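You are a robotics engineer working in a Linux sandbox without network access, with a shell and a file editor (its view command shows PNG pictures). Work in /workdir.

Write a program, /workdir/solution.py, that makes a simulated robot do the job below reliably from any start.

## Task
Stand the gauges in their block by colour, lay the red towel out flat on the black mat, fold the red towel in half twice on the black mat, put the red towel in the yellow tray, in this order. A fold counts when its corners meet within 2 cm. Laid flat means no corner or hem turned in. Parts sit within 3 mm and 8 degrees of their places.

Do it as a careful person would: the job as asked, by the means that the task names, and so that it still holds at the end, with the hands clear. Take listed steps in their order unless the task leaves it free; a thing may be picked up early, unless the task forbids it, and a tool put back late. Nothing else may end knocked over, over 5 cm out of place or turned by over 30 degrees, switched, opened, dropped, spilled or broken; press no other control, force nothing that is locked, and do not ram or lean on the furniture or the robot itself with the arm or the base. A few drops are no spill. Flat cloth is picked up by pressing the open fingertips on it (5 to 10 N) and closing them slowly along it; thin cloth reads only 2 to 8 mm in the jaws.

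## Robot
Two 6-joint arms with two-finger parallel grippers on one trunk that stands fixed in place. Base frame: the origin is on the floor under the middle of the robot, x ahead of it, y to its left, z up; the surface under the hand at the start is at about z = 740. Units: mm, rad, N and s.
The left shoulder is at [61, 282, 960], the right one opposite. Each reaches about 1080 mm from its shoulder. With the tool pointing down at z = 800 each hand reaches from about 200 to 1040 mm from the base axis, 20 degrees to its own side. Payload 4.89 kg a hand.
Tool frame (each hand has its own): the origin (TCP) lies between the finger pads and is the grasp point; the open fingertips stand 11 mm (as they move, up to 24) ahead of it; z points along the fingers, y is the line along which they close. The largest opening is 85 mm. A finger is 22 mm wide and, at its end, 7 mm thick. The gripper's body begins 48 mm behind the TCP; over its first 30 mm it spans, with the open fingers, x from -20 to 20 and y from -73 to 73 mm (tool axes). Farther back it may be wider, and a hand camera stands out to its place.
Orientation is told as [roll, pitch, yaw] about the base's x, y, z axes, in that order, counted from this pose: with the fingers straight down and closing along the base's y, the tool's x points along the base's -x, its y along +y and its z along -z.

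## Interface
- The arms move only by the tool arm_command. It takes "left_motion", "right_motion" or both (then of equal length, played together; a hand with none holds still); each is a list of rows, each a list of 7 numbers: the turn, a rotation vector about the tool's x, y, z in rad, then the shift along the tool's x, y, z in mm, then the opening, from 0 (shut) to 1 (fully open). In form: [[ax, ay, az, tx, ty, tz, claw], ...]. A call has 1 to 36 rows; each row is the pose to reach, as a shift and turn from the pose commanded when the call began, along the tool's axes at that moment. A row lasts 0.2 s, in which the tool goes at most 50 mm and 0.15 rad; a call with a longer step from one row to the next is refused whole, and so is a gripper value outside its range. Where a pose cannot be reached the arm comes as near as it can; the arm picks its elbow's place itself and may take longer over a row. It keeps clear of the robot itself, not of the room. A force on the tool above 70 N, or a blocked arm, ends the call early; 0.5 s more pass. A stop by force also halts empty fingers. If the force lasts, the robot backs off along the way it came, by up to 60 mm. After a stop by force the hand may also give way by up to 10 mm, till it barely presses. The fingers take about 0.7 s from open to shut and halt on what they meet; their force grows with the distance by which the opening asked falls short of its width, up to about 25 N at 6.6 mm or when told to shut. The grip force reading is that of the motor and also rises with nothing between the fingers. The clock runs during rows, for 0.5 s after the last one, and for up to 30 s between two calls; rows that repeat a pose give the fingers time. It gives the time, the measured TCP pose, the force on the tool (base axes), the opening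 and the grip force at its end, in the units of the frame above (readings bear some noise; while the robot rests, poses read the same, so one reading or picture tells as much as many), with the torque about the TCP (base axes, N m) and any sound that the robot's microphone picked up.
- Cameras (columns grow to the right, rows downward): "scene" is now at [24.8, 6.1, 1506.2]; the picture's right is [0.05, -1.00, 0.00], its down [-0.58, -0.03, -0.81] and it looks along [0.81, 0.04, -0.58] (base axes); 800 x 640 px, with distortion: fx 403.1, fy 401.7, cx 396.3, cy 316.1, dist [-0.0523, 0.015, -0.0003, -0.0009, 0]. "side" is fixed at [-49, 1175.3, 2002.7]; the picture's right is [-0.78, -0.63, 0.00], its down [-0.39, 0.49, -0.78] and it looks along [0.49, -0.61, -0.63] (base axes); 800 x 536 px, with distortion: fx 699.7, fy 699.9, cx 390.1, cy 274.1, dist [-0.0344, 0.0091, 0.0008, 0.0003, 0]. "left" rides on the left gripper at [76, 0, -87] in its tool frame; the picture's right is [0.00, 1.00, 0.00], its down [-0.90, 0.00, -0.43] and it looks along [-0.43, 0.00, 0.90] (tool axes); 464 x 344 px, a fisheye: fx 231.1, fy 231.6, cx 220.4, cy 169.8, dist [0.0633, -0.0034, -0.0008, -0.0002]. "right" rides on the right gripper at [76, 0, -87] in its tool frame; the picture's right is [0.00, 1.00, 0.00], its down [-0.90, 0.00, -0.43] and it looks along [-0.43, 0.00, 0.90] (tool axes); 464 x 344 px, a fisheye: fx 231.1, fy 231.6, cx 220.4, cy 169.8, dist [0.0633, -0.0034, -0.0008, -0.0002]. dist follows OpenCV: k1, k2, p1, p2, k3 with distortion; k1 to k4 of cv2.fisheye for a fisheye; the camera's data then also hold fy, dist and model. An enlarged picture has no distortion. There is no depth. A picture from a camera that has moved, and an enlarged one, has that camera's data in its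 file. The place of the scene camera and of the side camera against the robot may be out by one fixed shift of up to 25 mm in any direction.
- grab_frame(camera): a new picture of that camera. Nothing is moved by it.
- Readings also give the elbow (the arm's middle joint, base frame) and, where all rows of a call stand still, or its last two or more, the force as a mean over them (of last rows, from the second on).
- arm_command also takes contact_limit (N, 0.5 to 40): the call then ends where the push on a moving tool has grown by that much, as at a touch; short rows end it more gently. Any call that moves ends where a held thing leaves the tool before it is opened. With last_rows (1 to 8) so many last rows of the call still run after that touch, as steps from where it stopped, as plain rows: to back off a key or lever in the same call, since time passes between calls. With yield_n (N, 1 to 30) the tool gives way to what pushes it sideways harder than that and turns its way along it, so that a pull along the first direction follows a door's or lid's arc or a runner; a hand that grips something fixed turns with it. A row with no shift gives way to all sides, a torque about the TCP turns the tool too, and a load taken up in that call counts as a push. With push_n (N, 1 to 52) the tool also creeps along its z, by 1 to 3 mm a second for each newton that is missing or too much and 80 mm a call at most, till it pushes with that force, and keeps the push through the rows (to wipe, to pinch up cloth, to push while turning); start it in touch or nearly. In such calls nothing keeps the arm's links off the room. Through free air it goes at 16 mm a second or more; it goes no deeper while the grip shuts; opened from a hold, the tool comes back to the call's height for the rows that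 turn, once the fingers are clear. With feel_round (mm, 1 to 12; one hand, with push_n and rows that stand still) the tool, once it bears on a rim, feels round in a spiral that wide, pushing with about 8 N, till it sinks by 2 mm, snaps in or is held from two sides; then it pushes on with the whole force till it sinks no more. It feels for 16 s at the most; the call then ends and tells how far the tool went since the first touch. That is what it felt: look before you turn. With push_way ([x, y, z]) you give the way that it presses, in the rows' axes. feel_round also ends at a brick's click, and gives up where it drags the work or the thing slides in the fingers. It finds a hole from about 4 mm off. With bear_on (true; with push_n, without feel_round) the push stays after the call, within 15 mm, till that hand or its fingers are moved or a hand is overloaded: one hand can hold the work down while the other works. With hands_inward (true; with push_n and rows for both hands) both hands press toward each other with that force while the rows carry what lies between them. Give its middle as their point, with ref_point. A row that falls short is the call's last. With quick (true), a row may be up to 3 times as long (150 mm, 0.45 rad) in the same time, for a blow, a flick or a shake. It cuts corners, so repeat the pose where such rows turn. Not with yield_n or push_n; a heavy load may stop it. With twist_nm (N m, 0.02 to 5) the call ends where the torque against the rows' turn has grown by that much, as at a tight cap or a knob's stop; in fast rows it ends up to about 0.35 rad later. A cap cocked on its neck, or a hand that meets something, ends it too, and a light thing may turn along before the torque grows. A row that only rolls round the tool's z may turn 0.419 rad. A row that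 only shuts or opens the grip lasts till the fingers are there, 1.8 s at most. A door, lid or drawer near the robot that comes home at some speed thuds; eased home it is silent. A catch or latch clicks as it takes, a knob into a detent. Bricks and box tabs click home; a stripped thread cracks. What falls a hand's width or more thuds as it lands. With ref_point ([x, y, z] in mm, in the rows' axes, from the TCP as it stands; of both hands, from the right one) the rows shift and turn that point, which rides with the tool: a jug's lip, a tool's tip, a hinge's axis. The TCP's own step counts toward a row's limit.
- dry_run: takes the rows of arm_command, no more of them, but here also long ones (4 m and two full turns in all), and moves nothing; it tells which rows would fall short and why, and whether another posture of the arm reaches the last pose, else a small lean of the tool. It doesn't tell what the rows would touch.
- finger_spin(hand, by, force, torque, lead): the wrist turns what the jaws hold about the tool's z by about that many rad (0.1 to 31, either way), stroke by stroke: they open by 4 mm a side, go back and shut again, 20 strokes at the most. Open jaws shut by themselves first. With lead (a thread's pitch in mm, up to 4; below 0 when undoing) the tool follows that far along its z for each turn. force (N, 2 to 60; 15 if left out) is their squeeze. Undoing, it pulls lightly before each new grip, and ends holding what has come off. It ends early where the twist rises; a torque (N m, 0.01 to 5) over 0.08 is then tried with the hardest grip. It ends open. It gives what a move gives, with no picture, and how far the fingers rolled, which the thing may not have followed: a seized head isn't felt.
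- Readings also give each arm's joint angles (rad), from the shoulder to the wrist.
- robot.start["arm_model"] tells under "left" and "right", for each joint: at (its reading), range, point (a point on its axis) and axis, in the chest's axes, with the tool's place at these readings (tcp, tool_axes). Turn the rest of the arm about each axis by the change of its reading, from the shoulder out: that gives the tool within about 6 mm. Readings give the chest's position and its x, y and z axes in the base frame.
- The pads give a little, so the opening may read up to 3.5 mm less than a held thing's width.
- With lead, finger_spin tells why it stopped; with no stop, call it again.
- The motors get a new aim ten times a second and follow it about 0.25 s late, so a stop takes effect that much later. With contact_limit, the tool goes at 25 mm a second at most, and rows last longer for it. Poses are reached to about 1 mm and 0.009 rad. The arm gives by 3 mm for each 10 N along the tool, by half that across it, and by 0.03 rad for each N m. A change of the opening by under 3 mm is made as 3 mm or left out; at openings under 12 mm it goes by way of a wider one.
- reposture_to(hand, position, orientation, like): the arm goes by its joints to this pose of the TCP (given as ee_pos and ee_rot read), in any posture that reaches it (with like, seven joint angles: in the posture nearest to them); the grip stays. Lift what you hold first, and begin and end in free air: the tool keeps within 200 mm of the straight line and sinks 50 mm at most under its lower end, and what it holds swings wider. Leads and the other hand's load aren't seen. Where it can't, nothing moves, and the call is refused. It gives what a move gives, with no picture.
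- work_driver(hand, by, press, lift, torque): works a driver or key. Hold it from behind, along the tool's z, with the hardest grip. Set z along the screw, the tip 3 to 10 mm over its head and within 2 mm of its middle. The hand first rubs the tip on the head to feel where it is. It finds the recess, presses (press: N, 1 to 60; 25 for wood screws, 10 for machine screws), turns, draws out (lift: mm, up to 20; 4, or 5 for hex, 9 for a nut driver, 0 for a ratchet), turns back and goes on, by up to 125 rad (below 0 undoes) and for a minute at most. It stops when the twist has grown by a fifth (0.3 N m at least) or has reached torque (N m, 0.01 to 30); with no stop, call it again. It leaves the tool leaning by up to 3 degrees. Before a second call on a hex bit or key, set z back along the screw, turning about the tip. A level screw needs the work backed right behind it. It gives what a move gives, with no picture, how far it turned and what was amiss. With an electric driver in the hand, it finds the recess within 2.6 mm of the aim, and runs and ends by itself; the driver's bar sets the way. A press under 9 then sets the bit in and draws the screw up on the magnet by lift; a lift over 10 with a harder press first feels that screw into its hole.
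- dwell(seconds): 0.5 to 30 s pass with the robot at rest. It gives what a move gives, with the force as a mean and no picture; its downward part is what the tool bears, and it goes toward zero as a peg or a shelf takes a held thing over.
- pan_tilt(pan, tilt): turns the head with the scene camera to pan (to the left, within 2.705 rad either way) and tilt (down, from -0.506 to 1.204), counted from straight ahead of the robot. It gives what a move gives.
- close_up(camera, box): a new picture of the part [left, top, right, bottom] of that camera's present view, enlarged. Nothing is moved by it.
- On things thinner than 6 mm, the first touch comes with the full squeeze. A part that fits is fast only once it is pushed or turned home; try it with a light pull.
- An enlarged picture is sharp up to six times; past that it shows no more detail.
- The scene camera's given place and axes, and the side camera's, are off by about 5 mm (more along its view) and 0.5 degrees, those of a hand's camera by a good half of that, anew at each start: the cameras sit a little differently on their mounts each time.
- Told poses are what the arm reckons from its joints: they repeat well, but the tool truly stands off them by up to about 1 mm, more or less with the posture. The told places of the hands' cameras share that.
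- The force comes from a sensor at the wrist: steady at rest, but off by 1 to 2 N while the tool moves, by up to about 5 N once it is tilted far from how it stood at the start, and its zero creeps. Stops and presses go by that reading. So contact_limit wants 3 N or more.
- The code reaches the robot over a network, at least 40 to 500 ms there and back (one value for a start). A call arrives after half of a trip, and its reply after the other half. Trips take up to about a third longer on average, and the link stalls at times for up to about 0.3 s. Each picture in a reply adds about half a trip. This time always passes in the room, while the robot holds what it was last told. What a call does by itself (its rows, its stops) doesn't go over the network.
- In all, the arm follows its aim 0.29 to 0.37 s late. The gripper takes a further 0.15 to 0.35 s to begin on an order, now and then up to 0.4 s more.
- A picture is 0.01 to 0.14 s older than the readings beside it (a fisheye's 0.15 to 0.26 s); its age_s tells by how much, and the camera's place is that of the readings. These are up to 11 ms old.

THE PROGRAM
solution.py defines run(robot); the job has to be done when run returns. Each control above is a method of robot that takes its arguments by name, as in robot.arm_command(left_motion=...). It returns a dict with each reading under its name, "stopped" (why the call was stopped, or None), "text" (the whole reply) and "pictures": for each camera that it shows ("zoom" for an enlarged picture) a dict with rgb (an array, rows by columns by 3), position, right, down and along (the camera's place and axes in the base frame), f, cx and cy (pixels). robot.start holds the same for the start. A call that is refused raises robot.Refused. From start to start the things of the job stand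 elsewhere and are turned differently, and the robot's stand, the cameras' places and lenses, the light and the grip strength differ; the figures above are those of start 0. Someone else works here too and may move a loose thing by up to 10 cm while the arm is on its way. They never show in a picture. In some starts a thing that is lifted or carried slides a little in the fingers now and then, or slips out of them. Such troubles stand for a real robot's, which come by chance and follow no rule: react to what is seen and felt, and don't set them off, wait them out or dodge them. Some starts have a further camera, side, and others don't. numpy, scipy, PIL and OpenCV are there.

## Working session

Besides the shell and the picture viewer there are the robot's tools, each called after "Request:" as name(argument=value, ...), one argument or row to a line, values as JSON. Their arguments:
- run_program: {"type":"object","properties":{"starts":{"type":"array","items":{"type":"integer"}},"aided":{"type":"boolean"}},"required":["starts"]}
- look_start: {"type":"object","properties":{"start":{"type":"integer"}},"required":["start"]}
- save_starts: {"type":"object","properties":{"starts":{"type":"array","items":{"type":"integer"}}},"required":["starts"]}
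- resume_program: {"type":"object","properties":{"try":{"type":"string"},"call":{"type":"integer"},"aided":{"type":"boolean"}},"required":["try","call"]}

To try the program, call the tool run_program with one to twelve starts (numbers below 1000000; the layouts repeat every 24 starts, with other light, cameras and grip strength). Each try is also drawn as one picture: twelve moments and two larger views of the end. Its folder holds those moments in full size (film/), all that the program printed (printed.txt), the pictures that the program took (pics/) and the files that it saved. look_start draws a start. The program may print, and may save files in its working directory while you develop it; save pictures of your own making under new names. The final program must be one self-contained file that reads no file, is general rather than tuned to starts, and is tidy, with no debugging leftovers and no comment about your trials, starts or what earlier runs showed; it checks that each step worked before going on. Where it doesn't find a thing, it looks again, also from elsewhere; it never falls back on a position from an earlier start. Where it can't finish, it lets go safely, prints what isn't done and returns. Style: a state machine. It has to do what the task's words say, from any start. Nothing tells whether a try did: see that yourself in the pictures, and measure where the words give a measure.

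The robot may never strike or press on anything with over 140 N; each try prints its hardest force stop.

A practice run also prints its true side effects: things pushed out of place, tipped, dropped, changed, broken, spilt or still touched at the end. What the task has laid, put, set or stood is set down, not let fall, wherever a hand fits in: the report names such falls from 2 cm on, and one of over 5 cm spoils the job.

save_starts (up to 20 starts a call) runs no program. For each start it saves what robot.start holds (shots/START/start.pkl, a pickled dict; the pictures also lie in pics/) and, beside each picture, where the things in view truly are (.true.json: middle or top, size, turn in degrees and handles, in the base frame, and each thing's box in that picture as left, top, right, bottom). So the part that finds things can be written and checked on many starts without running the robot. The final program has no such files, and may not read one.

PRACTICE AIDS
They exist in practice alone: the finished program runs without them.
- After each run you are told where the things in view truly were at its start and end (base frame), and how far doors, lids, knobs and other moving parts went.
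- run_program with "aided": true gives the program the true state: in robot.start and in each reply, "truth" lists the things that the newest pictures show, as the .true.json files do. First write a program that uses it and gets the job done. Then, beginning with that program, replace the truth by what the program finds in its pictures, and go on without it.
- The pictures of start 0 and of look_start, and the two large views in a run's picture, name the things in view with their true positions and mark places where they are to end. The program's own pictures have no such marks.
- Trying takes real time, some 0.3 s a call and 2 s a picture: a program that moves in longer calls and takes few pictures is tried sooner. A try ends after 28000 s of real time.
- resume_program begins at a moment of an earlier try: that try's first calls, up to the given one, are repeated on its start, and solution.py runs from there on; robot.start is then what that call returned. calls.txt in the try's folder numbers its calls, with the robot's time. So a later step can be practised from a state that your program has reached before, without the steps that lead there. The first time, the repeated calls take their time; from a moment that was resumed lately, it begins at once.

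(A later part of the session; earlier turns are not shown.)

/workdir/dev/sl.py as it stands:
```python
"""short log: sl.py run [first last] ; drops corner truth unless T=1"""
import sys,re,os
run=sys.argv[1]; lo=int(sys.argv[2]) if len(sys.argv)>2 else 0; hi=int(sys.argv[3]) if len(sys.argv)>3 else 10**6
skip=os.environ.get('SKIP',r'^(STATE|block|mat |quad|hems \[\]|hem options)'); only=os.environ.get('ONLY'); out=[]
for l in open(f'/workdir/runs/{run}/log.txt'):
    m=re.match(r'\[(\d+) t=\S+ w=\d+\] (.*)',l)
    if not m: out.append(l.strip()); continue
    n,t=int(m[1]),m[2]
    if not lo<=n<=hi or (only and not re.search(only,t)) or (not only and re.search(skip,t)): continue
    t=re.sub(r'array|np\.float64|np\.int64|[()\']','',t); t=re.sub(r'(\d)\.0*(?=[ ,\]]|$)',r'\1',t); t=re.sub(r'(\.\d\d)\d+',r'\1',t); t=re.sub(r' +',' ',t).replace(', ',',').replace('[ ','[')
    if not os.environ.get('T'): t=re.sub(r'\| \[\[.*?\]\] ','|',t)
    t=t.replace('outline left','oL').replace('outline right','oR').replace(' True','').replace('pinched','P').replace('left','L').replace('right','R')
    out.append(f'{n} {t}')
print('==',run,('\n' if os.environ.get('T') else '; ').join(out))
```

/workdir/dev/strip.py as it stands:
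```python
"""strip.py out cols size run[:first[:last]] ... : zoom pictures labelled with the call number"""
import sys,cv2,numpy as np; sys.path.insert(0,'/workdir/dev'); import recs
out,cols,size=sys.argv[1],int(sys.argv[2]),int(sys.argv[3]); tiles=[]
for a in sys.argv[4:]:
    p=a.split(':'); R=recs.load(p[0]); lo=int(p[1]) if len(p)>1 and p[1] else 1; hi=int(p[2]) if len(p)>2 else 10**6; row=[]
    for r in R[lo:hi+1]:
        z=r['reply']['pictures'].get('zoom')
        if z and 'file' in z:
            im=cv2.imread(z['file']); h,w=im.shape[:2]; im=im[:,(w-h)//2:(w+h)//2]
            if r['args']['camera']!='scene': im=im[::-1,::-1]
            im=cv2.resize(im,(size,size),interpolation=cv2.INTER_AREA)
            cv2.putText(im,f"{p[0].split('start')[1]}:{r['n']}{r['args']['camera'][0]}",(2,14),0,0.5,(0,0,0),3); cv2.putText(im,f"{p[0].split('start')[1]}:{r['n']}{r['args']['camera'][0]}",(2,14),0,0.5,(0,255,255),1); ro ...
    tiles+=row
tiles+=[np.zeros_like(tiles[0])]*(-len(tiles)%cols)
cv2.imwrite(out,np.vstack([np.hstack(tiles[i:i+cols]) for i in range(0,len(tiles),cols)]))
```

```bash
cd /workdir; for s in 26 27 35 37; do python3 dev/sl.py 030_start$s; done; ls runs | tail -14
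```

```text
== 030_start26 23 oR 0.22 |0.23; 26 P [R,[774,-246,753],7.2] |0.21; 32 oL 0.31 False |0.33; 32 tail 342.31; 38 P [R,[734,33,754],2.3] |0.35; 43 oL 0.47 False |0.47; 43 tail 404.23; 43 next corner [821.92,13.54,743 ] 5.13 5.66 299.13; 46 P [L,[759,58,756],2.3] |0.45; 52 oL 0.57 False |0.53; 52 next corner [697.93,10.47,743 ] 3.44 5.33 289.85; 55 P [L,[726,17,756],2.9] |0.5; 58 stretched 287.38 [-0.3,-1.8,0 ] [-0.2,2 ,-0.6] |0.08; 65 oL 0.95 |0.95; 65 smooth 1 [1] [[1,6],[-24,1],[-11,-5],[2,-2]] [0,0,0,0]; 72 oL 0.96 False |0.96; 74 oL 0.96 |0.96; 74 smooth 1 [1,2] [[-0,2],[-16,2],[-3,-12],[2,-2]] [0,1,0,0]; 84 oL 0.94 |0.94; 84 smooth 2 [2,1] [[-1,2],[-14,-3],[-5,-16],[2,-2]] [0,2,0,0]; 90 oL 0.99 |0.98; 93 P [L,[822,150,755],2.3,R,[836,-129,754],2.3] |0.9; 100 oL 0.53 |0.51; 100 once [[840,197],[667,198],[670,-133],[840,-134]] len [330,173,331,170] gap [2,6,6,1] bulge 5.31 327.56; 107 P [L,[823,31,755],2.3,R,[688,32,753],9.2] |0.43; 115 oL 0.34 False |0.3; 117 oL 0.33 |0.3; 117 twice [[886,111],[677,114],[682,-113],[943,-120]] len [238,209,226,261] gap [7,64,3,91] bulge 65.49 0.33; 121 P [R,[708,-96,756],2.9] |0.31; 126 oL 0.33 False |0.33; 126 tail 305.61; 132 P [R,[747,-2,755],2.9] |0.34; 137 oL 0.45 False |0.45; 137 tail 398.93; 143 P [R,[751,93,755],2] |0.45; 148 oL 0.42 False |0.41; 148 tail 387.32; 148 next corner [623.94,-8.28,743 ] 1.65 2.05 305.40; 151 P [L,[825,58,756],2.3] |0.4; 157 oL 0.52 False |0.48; 157 next corner [709.14,46.05,743 ] 0.88 1.41 303.24; 160 P [L,[737,52,756],2] |0.46; 163 stretched 290.93 [0.1,0.1,0.2] [-0.5,1.1,-0.3] |0.12; 170 oL 0.81 |0.81; 170 smooth 3 [3] [[3,2],[-12,3],[-11,-26],[-0,-69]] [0,0,0,0]; 175 oL 0.77 |0.77; 175 smooth 3 [3] [[1,2],[-34,5],[-22,-31],[5,-76]] [0,0,0,1]; 184 oL 0.86 |0.86; 184 smooth 1 [1,2] [[1,0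],[-32,6],[-17,-25],[1,-22]] [0,0,0,2]; 190 oL 0.95 |0.94; 190 smooth 3 [3] [[1,2],[-6,5],[-6,-8],[0,-22]] [0,1,1,2]; 195 oL 0.92 |0.91; 195 smooth 0 [0] [[5,23],[-1,2],[-13,-16],[-1,0]] [0,1,1,3]; 202 oL 0.89 |0.9; 202 smooth 2 [2,1] [[4,2],[-25,5],[-36,-16],[2,-0]] [1,1,1,3]; 211 oL 0.36 |0.36; 215 P [R,[857,226,753],2.9] |0.36; 220 oL 0.45 False |0.44; 220 tail 347.67; 226 P [R,[728,37,756],1.6] |0.44; 231 oL 0.38 False |0.37; 231 tail 454.72; 231 next corner [819.02,106.15,743 ] 3.05 6.63 391.34; 234 P [L,[780,117,756],2.3] |0.35; 240 oL 0.53 False |0.5; 240 next corner [725.31,21 ,743 ] 2.82 4.44 291.66; 243 P [L,[750,36,755],0] |0.5; 247 oL 0.52 False |0.5; 247 next corner [721.87,16.81,743 ] 3.51 5.26 291.31; 250 P [L,[747,39,756],2.9] |0.47; 253 stretched 306.73 [0.1,-0.5,-0.4] [-0.1,1.7,-0.6] |0.11; 260 oL 0.86 |0.85; 260 smooth 3 [3] [[8,1],[-21,11],[-32,-2],[23,-42]] [0,0,0,0]; 265 oL 0.88 |0.87; 265 FAILED the step smooth_towel keeps going wrong
== 030_start27 23 oR 0.22 |0.22; 26 P [R,[703,-180,753],0] |0.22; 26 RETRY the fingers did not catch the towel; 31 oR 0.23 |0.22; 34 P [R,[753,-173,753],2.8] |0.21; 40 oL 0.35 False |0.36; 40 tail 365; 46 P [R,[667,40,755],2.1] |0.45; 51 oL 0.49 False |0.49; 51 tail 390.04; 57 P [R,[718,83,755],2.3] |0.49; 62 oL 0.59 False |0.59; 62 tail 428.44; 62 next corner [847.36,13.33,743 ] 3.12 3.66 308.08; 65 P [L,[753,57,756],2.3] |0.56; 71 oL 0.66 |0.61; 71 next corner [677.96,101.51,743 ] 0.84 1.48 301.61; 74 P [L,[705,111,754],2.1] |0.59; 77 stretched 295.52 [0.3,-1.3,0.1] [0.5,1.6,-0.2] |0.08; 84 oL 0.97 |0.98; 84 smooth 2 [2,1] [[4,5],[-11,3],[-16,-7],[1,-0]] [0,0,0,0]; 90 oL 1 |1; 96 oL 1 |1; 99 P [L,[825,274,754],2.3,R,[817,-6,753],2.3] |0.9; 106 oL 0.52 |0.51; 106 once [[843,287],[678,304],[662,-37],[835,-35]] len [323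,166,341,173] gap [0,6,11,1] bulge 7.37 328.46; 114 P [L,[825,127,754],2.1,R,[693,135,753],3.7] |0.44; 122 oL 0.26 |0.26; 122 twice [[838,160],[665,159],[670,-13],[835,-7]] len [167,173,173,165] gap [13,11,9,6] bulge 8.65 0.26; 124 tray [1076.51,-251.16] [266.14,261.79] 30.51 {name: towel tray,top: [1079,-261,744],size: [234,234],yaw: -59.0}; 127 oL 0.26 |0.26; 129 tray [1086.35,-267.24] [252.94,298.27] 30.83 {name: towel tray,top: [1079,-261,744],size: [234,234],yaw: -59.0}; 133 scooped 3.70 |0.23; 136 tray [1086.05,-267.81] [253.88,299.05] 31.12 {name: towel tray,top: [1079,-261,744],size: [234,234],yaw: -59.0}; 136 RETRY a part of the towel is out of reach; 142 tray [1086.3 ,-245.31] [266.8 ,261.97] 30.62 {name: towel tray,top: [1089,-255,744],size: [234,234],yaw: -59.0}; 145 oR 0.27 |0.26; 147 tray [1097.58,-261.78] [253.36,300.96] 31.18 {name: towel tray,top: [1089,-255,744],size: [234,234],yaw: -59.0}; 150 P [R,[989,-342,753],3.2] |0.24; 150 RETRY a part of the towel is out of reach; 156 tray [1087.51,-245 ] [266.24,262.63] 30.94 {name: towel tray,top: [1090,-254,744],size: [234,234],yaw: -59.0}; 159 oR 0.25 |0.25; 159 FAILED the step stow_towel keeps going wrong
== 030_start35 23 oR 0.24 |0.23; 26 P [R,[719,-170,754],2.9] |0.23; 32 oL 0.28 False |0.29; 32 tail 328.15; 38 P [R,[687,10,756],2.4] |0.29; 43 oL 0.49 False |0.48; 43 tail 414.52; 43 next corner [852.91,36.75,743 ] 2.02 3.20 331.68; 46 P [L,[811,46,755],2.4] |0.46; 52 oL 0.66 False |0.62; 52 next corner [677.13,85.23,743 ] 0.85 1.79 293.58; 55 P [L,[703,96,755],2] |0.61; 58 stretched 283.78 [-0.2,-1.8,0.1] [-0.3,1.2,0.2] |0.07; 65 oL 0.97 |0.96; 71 oL 1.01 |1; 77 oL 1.01 |1; 80 P [L,[832,281,756],2.4,R,[810,-5,755],2.4] |0.88; 87 oL 0.52 |0.51; 87 once [[850,294],[683,311],[669,-32],[840,-38]] len [332,167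,343,171] gap [2,10,8,1] bulge 8.33 329.46; 94 P [L,[829,129,755],2.4,R,[695,137,753],4] |0.45; 102 oL 0.28 |0.28; 102 twice [[862,156],[666,165],[670,-20],[835,-9]] len [167,196,185,165] gap [32,11,21,1] bulge 24.70 0.28; 104 tray [1016.26,-265.18] [272.76,248.84] 2.92 {name: towel tray,top: [1011,-275,744],size: [234,234],yaw: -87.0}; 107 oL 0.28 |0.28; 109 tray [1016.7,-279.6] [262.11,278.59] 2.74 {name: towel tray,top: [1011,-275,744],size: [234,234],yaw: -87.0}; 113 scooped 12.80 |0.26; 116 tray [1016.36,-278.58] [261.79,276.78] 2.69 {name: towel tray,top: [1011,-275,744],size: [234,234],yaw: -87.0}; 122 oR 0.29 |0.28; 122 stowed [-86.44,-83.8 ,1 ] [109.04,106.65,1 ] 0.29
== 030_start37 23 oR 0.24 |0.24; 26 P [R,[724,-288,753],2.3] |0.24; 31 oL 0.36 False |0.36; 31 tail 373.90; 37 P [R,[805,12,755],2.7] |0.37; 42 oL 0.48 False |0.47; 42 tail 385.41; 48 P [R,[703,21,755],0] |0.49; 48 RETRY the fingers did not catch the towel; 53 oL 0.50 |0.49; 57 P [R,[700,16,755],2.3] |0.49; 62 oL 0.46 False |0.45; 62 tail 381.26; 68 P [R,[728,21,755],2.3] |0.44; 73 oL 0.46 False |0.45; 73 tail 401.85; 73 next corner [613.69,-54.63,743 ] 1.63 2.26 314.89; 76 P [L,[789,0,754],2.3] |0.44; 82 oL 0.57 False |0.54; 82 next corner [681.86,-41.14,743 ] 0.84 1.59 301.73; 85 P [L,[710,-34,754],1.7] |0.51; 88 stretched 283.03 [-0.1,-2.2,-0.5] [0 ,3.1,-0.6] |0.1; 95 oL 0.94 |0.94; 95 smooth 2 [2] [[2,1],[-3,1],[-32,-2],[7,-4]] [0,0,0,0]; 100 oL 1 False |1; 102 oL 1.01 |1; 108 oL 0.97 |0.96; 111 P [L,[839,136,754],2.3,R,[829,-142,755],2.3] |0.9; 118 oL 0.51 |0.49; 118 once [[837,139],[659,147],[666,-194],[831,-185]] len [324,178,341,166] gap [1,13,19,2] bulge 15.60 322.59; 118 hems [1.4,-1]; 122 P [L,[817,127,755],2.1,R,[810,-170,760],2.3] |0.46; 125 stretched 309.40 [0 ,-1.9,-0.6] [0.3,1.9,0.1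] |0.07; 132 oL 0.52 |0.52; 132 FAILED the step open_towel keeps going wrong
028_start14
029_start14
030_start24
030_start25
030_start26
030_start27
030_start28
030_start32
030_start35
030_start37
030_start38
030_start40
030_start42
030_start46
```

```bash
cd /workdir; python3 dev/strip.py dev/v.png 8 230 030_start35 030_start27
```

```text
(no output)
```

View /workdir/dev/v.png

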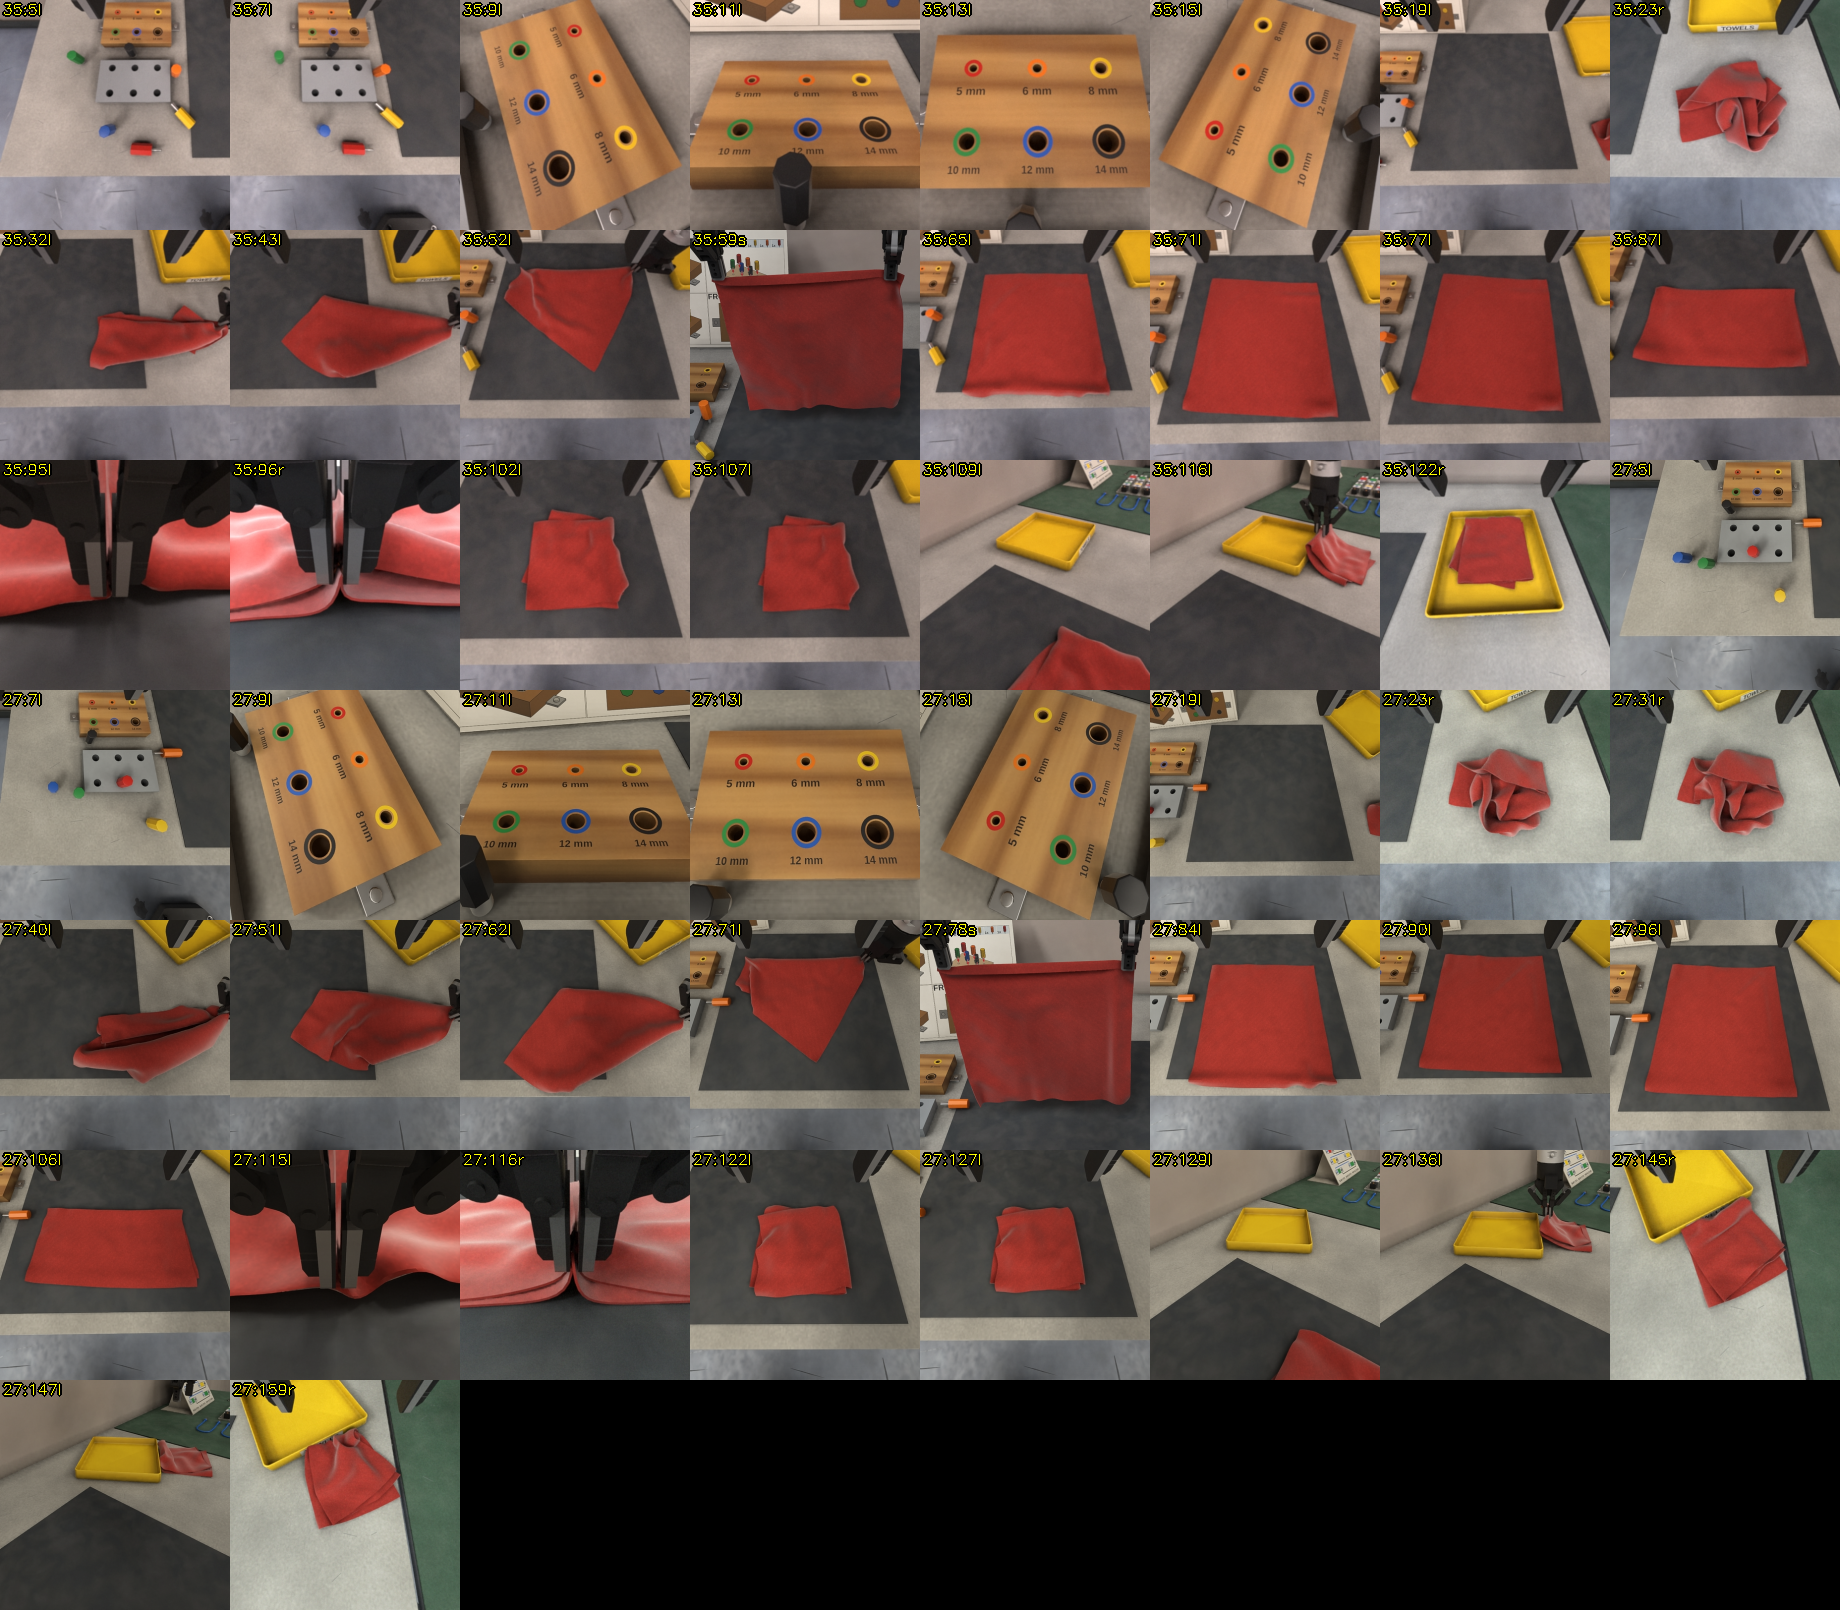

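```bash
cd /workdir; T=1 python3 dev/sl.py 030_start24 115 170; T=1 python3 dev/sl.py 030_start27 96 135; T=1 python3 dev/sl.py 030_start35 77 125;  T=1 python3 dev/sl.py 030_start26 90 117; T=1 python3 dev/sl.py 030_start37 100 118
```

```text
== 030_start24 115 oL 0.99 | [[983,-126,743],[985,191,754],[664,207,743],[657,-116,748]] 1
118 P [L,[826,180,754],2.4,R,[820,-101,754],2.4] | [[965,-127,743],[968,194,754],[686,210,743],[674,-115,747]] 0.9
125 oL 0.52 | [[680,-131,746],[689,195,743],[679,196,743],[673,-126,750]] 0.5
125 once [[843,196],[674,197],[669,-133],[838,-135]] len [331,169,330,168] gap [1,5,5,1] bulge 5.29 327.43
132 P [L,[825,31,755],2.7,R,[691,32,754],3.1] | [[680,-115,746],[693,177,743],[693,175,749],[690,-101,751]] 0.43
140 oL 0.26 | [[684,40,743],[700,49,743],[700,52,749],[697,22,747]] 0.25
140 twice [[857,51],[686,57],[686,-113],[851,-110]] len [162,171,169,165] gap [1,14,5,15] bulge 11.15 0.26
142 tray [1002.77,-390.67] [255.55,283.62] -1.28 {name: towel tray,top: [999,-385,744],size: [234,234],yaw: -90.0}
145 oL 0.25 | [[684,40,743],[700,49,743],[700,52,749],[697,22,747]] 0.25
147 tray [1002.91,-391.59] [282.83,261.72] -0.34 {name: towel tray,top: [999,-385,744],size: [234,234],yaw: -90.0}
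151 scooped 3.70 | [[684,39,743],[699,48,743],[699,53,747],[698,24,745]] 0.22
154 tray [1003.41,-390.65] [261 ,281.88] 0 {name: towel tray,top: [999,-385,744],size: [234,234],yaw: -90.0}
160 oR 0.26 | [[930,-463,746],[928,-448,747],[933,-450,755],[936,-458,745]] 0.25
160 stowed [-69,-83,1] [110 ,99.93,1 ] 0.26
== 030_start27 96 oL 1 | [[980,-31,750],[992,289,743],[666,301,743],[654,-27,743]] 1
99 P [L,[825,274,754],2.3,R,[817,-6,753],2.3] | [[961,-32,750],[969,295,743],[697,304,743],[674,-23,743]] 0.9
106 oL 0.52 | [[684,-37,743],[682,290,748],[682,296,752],[669,-29,743]] 0.51
106 once [[843,287],[678,304],[662,-37],[835,-35]] len [323,166,341,173] gap [0,6,11,1] bulge 7.37 328.46
114 P [L,[825,127,754],2.1,R,[693,135,753],3.7] | [[673,-15,743],[672,264,748],[677,266,749],[669,-2,743]] 0.44
122 oL 0.26 | [[681,158,749],[678,146,750],[669,147,743],[679,116,745]] 0.26
122 twice [[838,160],[665,159],[670,-13],[835,-7]] len [167,173,173,165] gap [13,11,9,6] bulge 8.65 0.26
124 tray [1076.51,-251.16] [266.14,261.79] 30.51 {name: towel tray,top: [1079,-261,744],size: [234,234],yaw: -59.0}
127 oL 0.26 | [[681,158,749],[678,146,750],[669,147,743],[679,116,745]] 0.26
129 tray [1086.35,-267.24] [252.94,298.27] 30.83 {name: towel tray,top: [1079,-261,744],size: [234,234],yaw: -59.0}
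133 scooped 3.70 | [[681,158,749],[675,145,749],[665,145,743],[679,116,744]] 0.23
== 030_start35 77 oL 1.01 | [[672,310,743],[650,-15,743],[970,-32,747],[995,290,743]] 1
80 P [L,[832,281,756],2.4,R,[810,-5,755],2.4] | [[709,318,743],[668,-7,743],[950,-36,749],[978,287,743]] 0.88
87 oL 0.52 | [[693,297,761],[676,-26,743],[680,-32,743],[712,282,755]] 0.51
87 once [[850,294],[683,311],[669,-32],[840,-38]] len [332,167,343,171] gap [2,10,8,1] bulge 8.33 329.46
94 P [L,[829,129,755],2.4,R,[695,137,753],4] | [[682,267,754],[694,-20,745],[684,-27,743],[703,249,748]] 0.45
102 oL 0.28 | [[668,147,760],[688,120,743],[708,165,745],[681,142,756]] 0.28
102 twice [[862,156],[666,165],[670,-20],[835,-9]] len [167,196,185,165] gap [32,11,21,1] bulge 24.70 0.28
104 tray [1016.26,-265.18] [272.76,248.84] 2.92 {name: towel tray,top: [1011,-275,744],size: [234,234],yaw: -87.0}
107 oL 0.28 | [[668,147,760],[688,120,743],[708,165,745],[681,142,756]] 0.28
109 tray [1016.7,-279.6] [262.11,278.59] 2.74 {name: towel tray,top: [1011,-275,744],size: [234,234],yaw: -87.0}
113 scooped 12.80 | [[668,153,760],[688,120,743],[708,167,747],[674,149,755]] 0.26
116 tray [1016.36,-278.58] [261.79,276.78] 2.69 {name: towel tray,top: [1011,-275,744],size: [234,234],yaw: -87.0}
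122 oR 0.29 | [[954,-361,750],[970,-336,745],[933,-319,749],[951,-359,750]] 0.28
122 stowed [-86.44,-83.8 ,1 ] [109.04,106.65,1 ] 0.29
== 030_start26 90 oL 0.99 | [[657,171,743],[672,-153,743],[999,-143,743],[984,173,749]] 0.98
93 P [L,[822,150,755],2.3,R,[836,-129,754],2.3] | [[674,172,743],[691,-154,743],[977,-149,743],[962,178,749]] 0.9
100 oL 0.53 | [[672,198,743],[675,-129,744],[675,-132,743],[682,195,744]] 0.51
100 once [[840,197],[667,198],[670,-133],[840,-134]] len [330,173,331,170] gap [2,6,6,1] bulge 5.31 327.56
107 P [L,[823,31,755],2.3,R,[688,32,753],9.2] | [[684,174,744],[678,-98,745],[669,-110,743],[685,177,743]] 0.43
115 oL 0.34 False | [[703,56,743],[680,41,750],[845,-6,743],[862,107,762]] 0.3
117 oL 0.33 | [[703,56,743],[680,41,750],[845,-6,743],[862,107,762]] 0.3
117 twice [[886,111],[677,114],[682,-113],[943,-120]] len [238,209,226,261] gap [7,64,3,91] bulge 65.49 0.33
== 030_start37 100 oL 1 False | [[961,-143,743],[646,-128,749],[659,190,743],[983,180,750]] 1
102 oL 1.01 | [[961,-143,743],[646,-128,749],[659,190,743],[983,180,750]] 1
108 oL 0.97 | [[983,-179,743],[665,-142,749],[683,170,743],[996,142,750]] 0.96
111 P [L,[839,136,754],2.3,R,[829,-142,755],2.3] | [[968,-175,743],[686,-151,749],[699,170,743],[981,150,750]] 0.9
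118 oL 0.51 | [[701,-179,765],[678,-176,748],[673,144,743],[681,137,743]] 0.49
118 once [[837,139],[659,147],[666,-194],[831,-185]] len [324,178,341,166] gap [1,13,19,2] bulge 15.60 322.59
118 hems [1.4,-1]
```

```bash
cd /workdir; python3 dev/strip.py dev/v.png 5 380 030_start24:115:150 030_start26:90:115 030_start35:77:102 030_start27:96:122
```

```text
(no output)
```

View /workdir/dev/v.png

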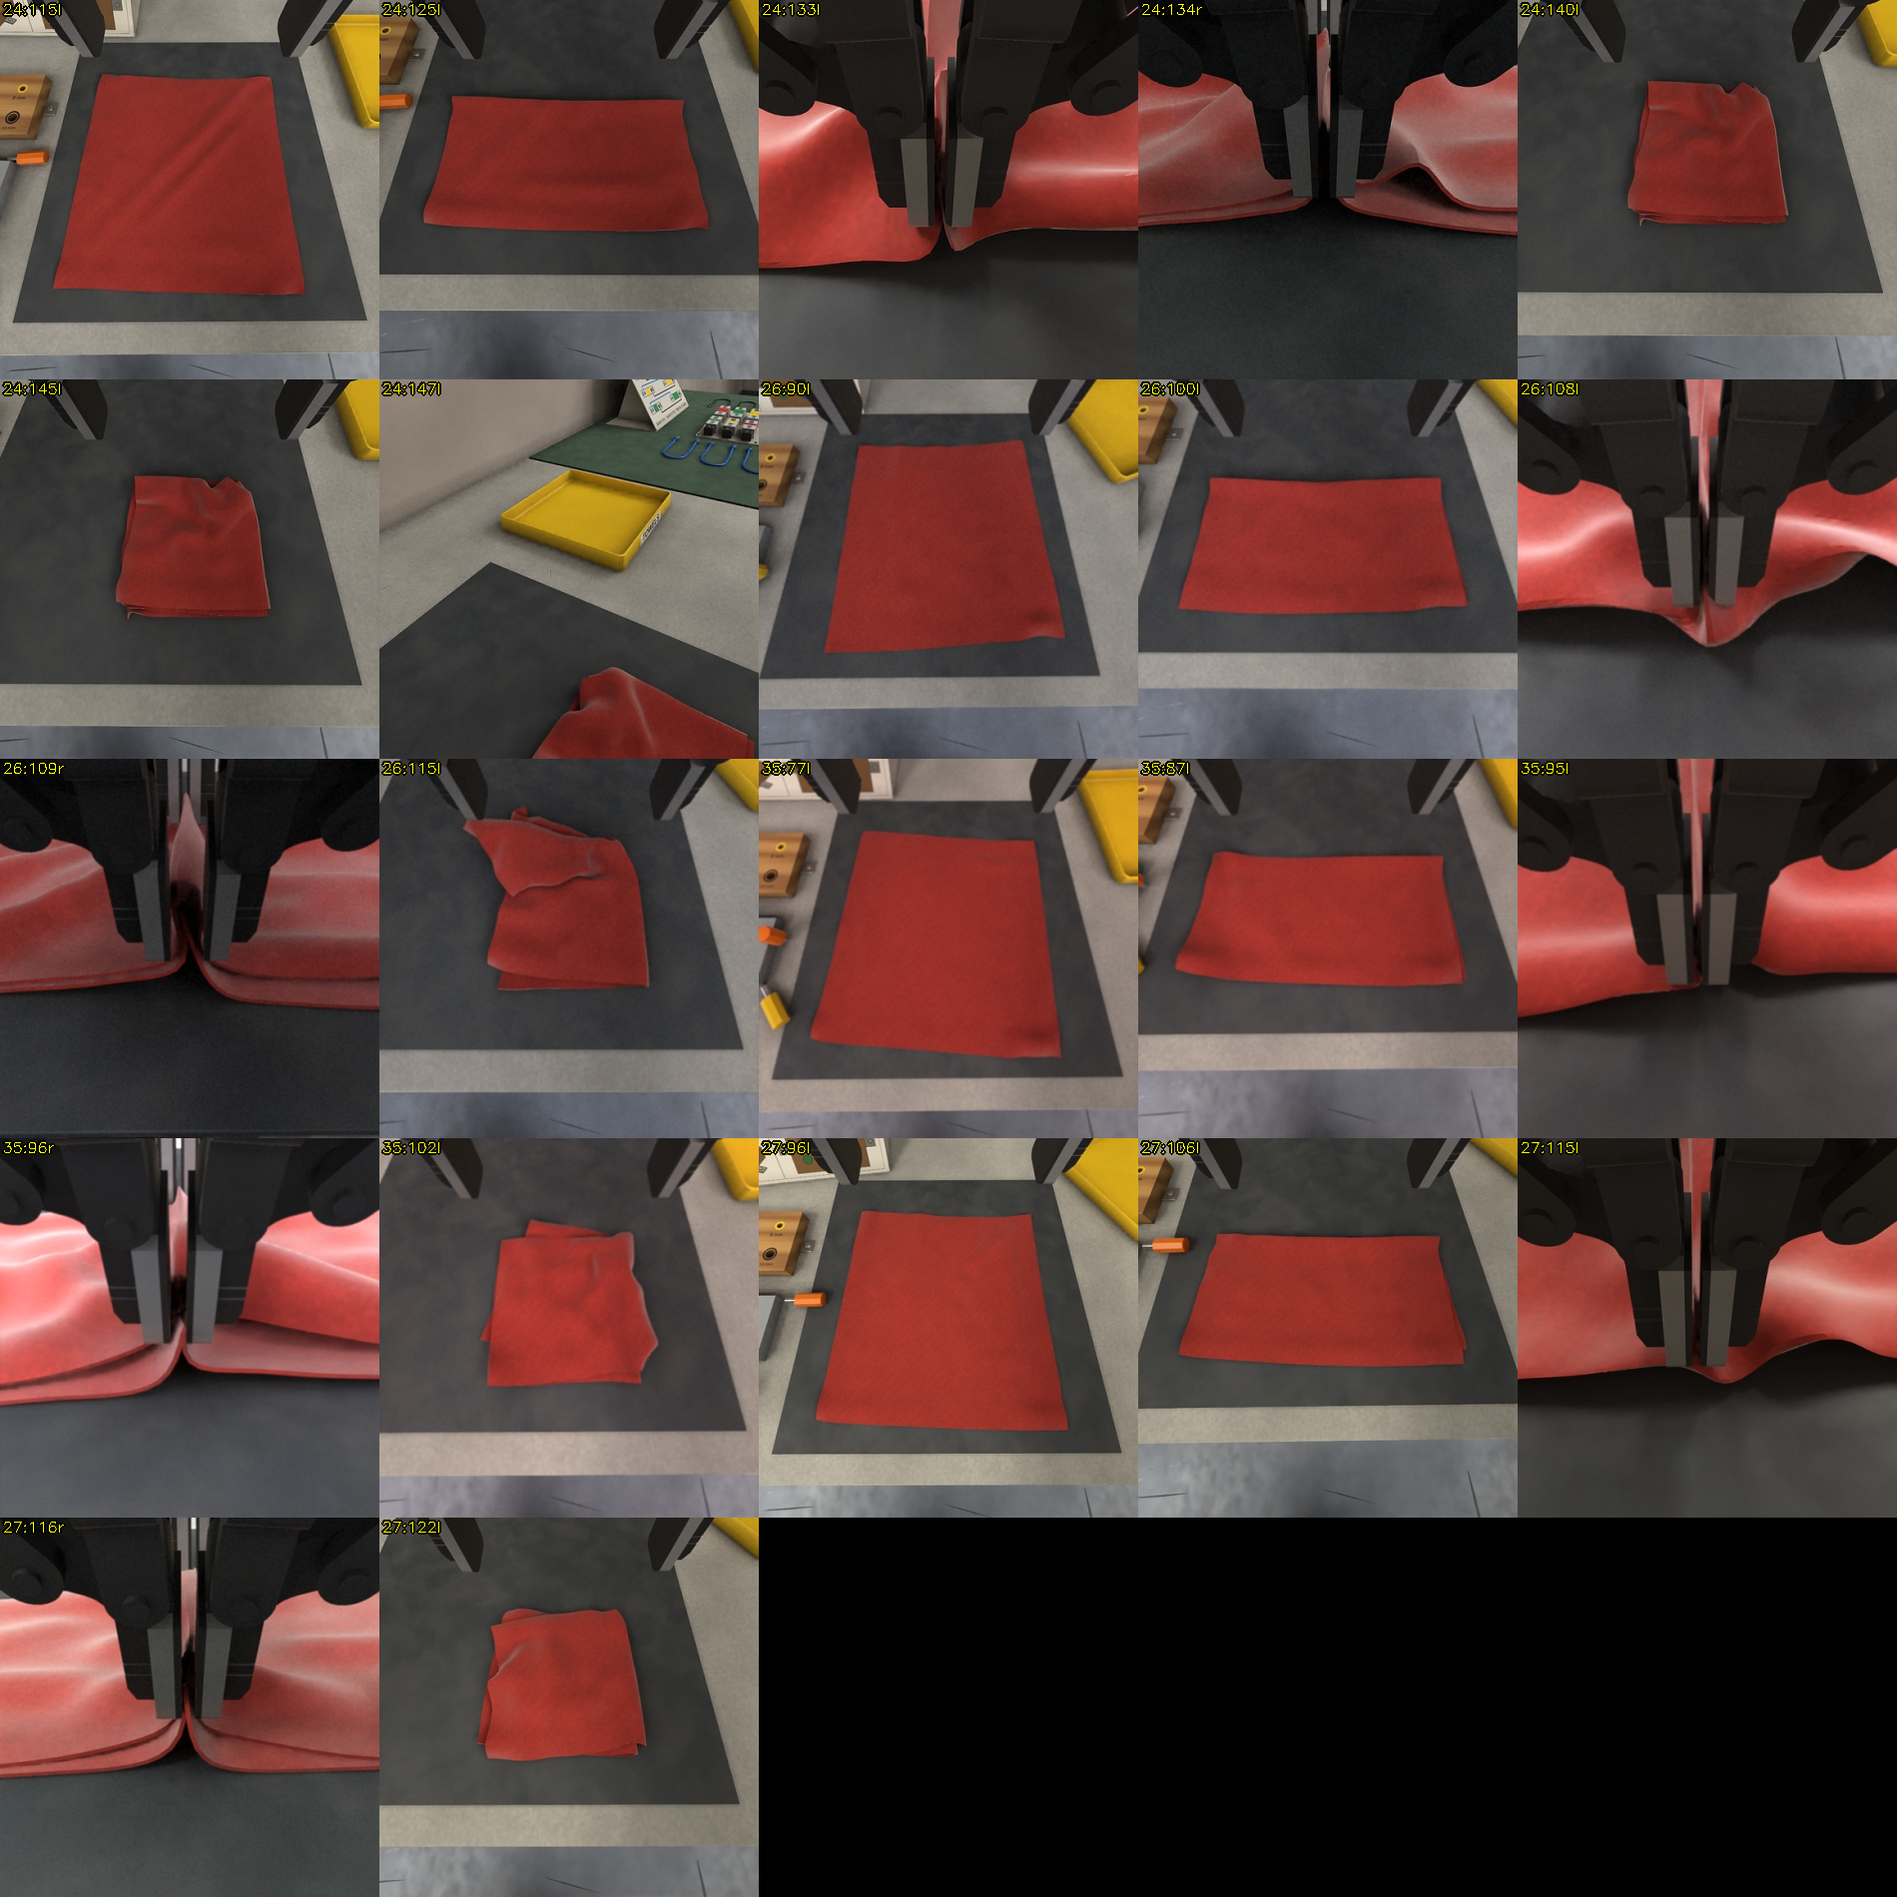

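```bash
cd /workdir
for s in 38 40 42; do python3 dev/sl.py 030_start$s; done; python3 dev/strip.py dev/v.png 9 210 030_start38:20 030_start40:20 030_start42:20
```

```text
== 030_start38 23 oR 0.23 |0.24; 26 P [R,[748,-364,753],12.1] |0.24; 32 oL 0.42 False |0.42; 32 tail 335.32; 38 P [R,[834,-81,754],3.3] |0.43; 43 oL 0.34 False |0.34; 43 tail 378.05; 49 P [R,[788,-31,755],3.5] |0.33; 54 oL 0.34 False |0.34; 54 tail 341.60; 54 next corner [618.17,-71.53,743 ] 2.81 4.84 340.14; 57 P [L,[740,-131,756],12.3] |0.33; 63 oL 0.60 False |0.57; 63 next corner [700.87,-188.98,743 ] 0.48 3.60 241.17; 66 P [L,[721,-168,755],3.5] |0.57; 67 RETRY the towel has slipped from the fingers; 75 oL 0.58 |0.55; 79 P [R,[773,-196,755],2.4] |0.57; 84 oL 0.53 False |0.53; 84 tail 410; 84 next corner [628.05,-96.78,743 ] 2.08 2.70 313.22; 87 P [L,[831,-58,756],0] |0.51; 87 RETRY the fingers did not catch the towel; 95 oL 0.54 |0.53; 99 P [R,[781,-15,754],2.4] |0.51; 104 oL 0.46 False |0.45; 104 tail 403.89; 104 next corner [846.61,-67.3 ,743 ] 2.73 3.68 325.86; 107 P [L,[806,-51,756],2.4] |0.44; 113 oL 0.58 False |0.54; 113 next corner [970.18,98.71,743 ] 1.61 3.35 343.97; 116 P [L,[954,76,753],3.5] |0.57; 119 stretched 315.25 [0.5,-1.7,0.2] [-0.4,0.9,-0.5] |0.18; 126 oL 0.47 |0.46; 126 FAILED the step open_towel keeps going wrong
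== 030_start40 23 oR 0.23 |0.22; 26 P [R,[702,-241,752],2.3] |0.22; 31 oL 0.44 False |0.43; 31 tail 403.15; 31 next corner [666.01,-21.27,743 ] 1.17 2.54 279.97; 34 P [L,[744,29,755],2.3] |0.42; 40 oL 0.52 False |0.48; 40 next corner [716.51,5.09,743 ] 0.81 2.81 266.54; 43 P [L,[744,15,755],2] |0.46; 46 stretched 264.25 [0.1,-2.3,-0.5] [-0.1,2 ,0.2] |0.14; 53 oL 0.79 |0.77; 53 smooth 3 [3] [[9,15],[-9,3],[-21,-46],[1,-71]] [0,0,0,0]; 58 oL 0.82 |0.81; 58 smooth 3 [3] [[9,7],[-33,5],[-3,-9],[21,-71]] [0,0,0,1]; 67 oL 0.80 |0.79; 67 smooth 3 [3] [[5,2],[-35,6],[-10,-13],[25,-67]] [0,0,0,2]; 72 oL 0.79 |0.78; 72 smooth 3 [3] [[3,8],[-49,7],[-11,-7],[12,-74]] [0,0,0,3]; 81 oL 0.80 |0.8; 81 hems [1.6,1]; 85 P [L,[621,197,753],0,R,[623,-89,753],0] |0.8; 85 RETRY the fingers did not catch the towel; 90 oL 0.81 |0.8; 90 hems [1.9,1]; 96 P [L,[628,197,754],2.3,R,[625,-87,754],2.3] |0.8; 99 stretched 301.86 [0.2,-3 ,-0.7] [-0.2,2.2,0.7] |0.13; 106 oL 0.84 |0.84; 106 smooth 1 [1] [[2,3],[-76,-2],[-37,-3],[4,-9]] [0,0,0,0]; 113 oL 0.84 False |0.84; 115 oL 0.84 |0.84; 115 FAILED the step open_towel keeps going wrong
== 030_start42 23 oR 0.21 |0.21; 26 P [R,[753,-189,753],2.3] |0.2; 32 oL 0.47 False |0.47; 32 tail 371.86; 38 P [R,[747,65,754],0] |0.48; 38 RETRY the fingers did not catch the towel; 43 oL 0.48 |0.48; 47 P [R,[744,62,755],2.3] |0.47; 52 oL 0.44 False |0.44; 52 tail 394.97; 58 P [R,[763,91,755],9.2] |0.44; 63 oL 0.50 False |0.5; 63 tail 437.59; 63 next corner [618.92,22.04,743 ] 2.59 3.89 334.32; 66 P [L,[791,68,755],2.3] |0.48; 72 oL 0.63 False |0.59; 72 next corner [688.69,59.78,743 ] 0.47 1.12 298.49; 75 P [L,[716,71,755],2] |0.58; 78 stretched 303.42 [0.1,-1.3,-0.1] [-0.5,1 ,-0.8] |0.07; 85 oL 0.98 |0.97; 85 smooth 1 [1] [[4,4],[-15,-1],[-1,-1],[2,-11]] [0,0,0,0]; 92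 oL 0.96 |0.96; 92 smooth 1 [1] [[3,4],[-11,11],[-2,-0],[3,-2]] [0,1,0,0]; 102 oL 0.95 |0.95; 102 smooth 1 [1] [[2,4],[-12,9],[-2,0],[3,-2]] [0,2,0,0]; 109 oL 0.92 |0.92; 109 smooth 1 [1] [[1,1],[-20,21],[1,-0],[7,-4]] [0,3,0,0]; 119 oL 0.92 |0.91; 119 hems [2.7,1]; 123 P [L,[713,-95,754],0,R,[1011,-95,753],2.3] |0.91; 123 RETRY the fingers did not catch the towel; 131 oL 0.92 |0.91; 131 FAILED the step open_towel keeps going wrong
```

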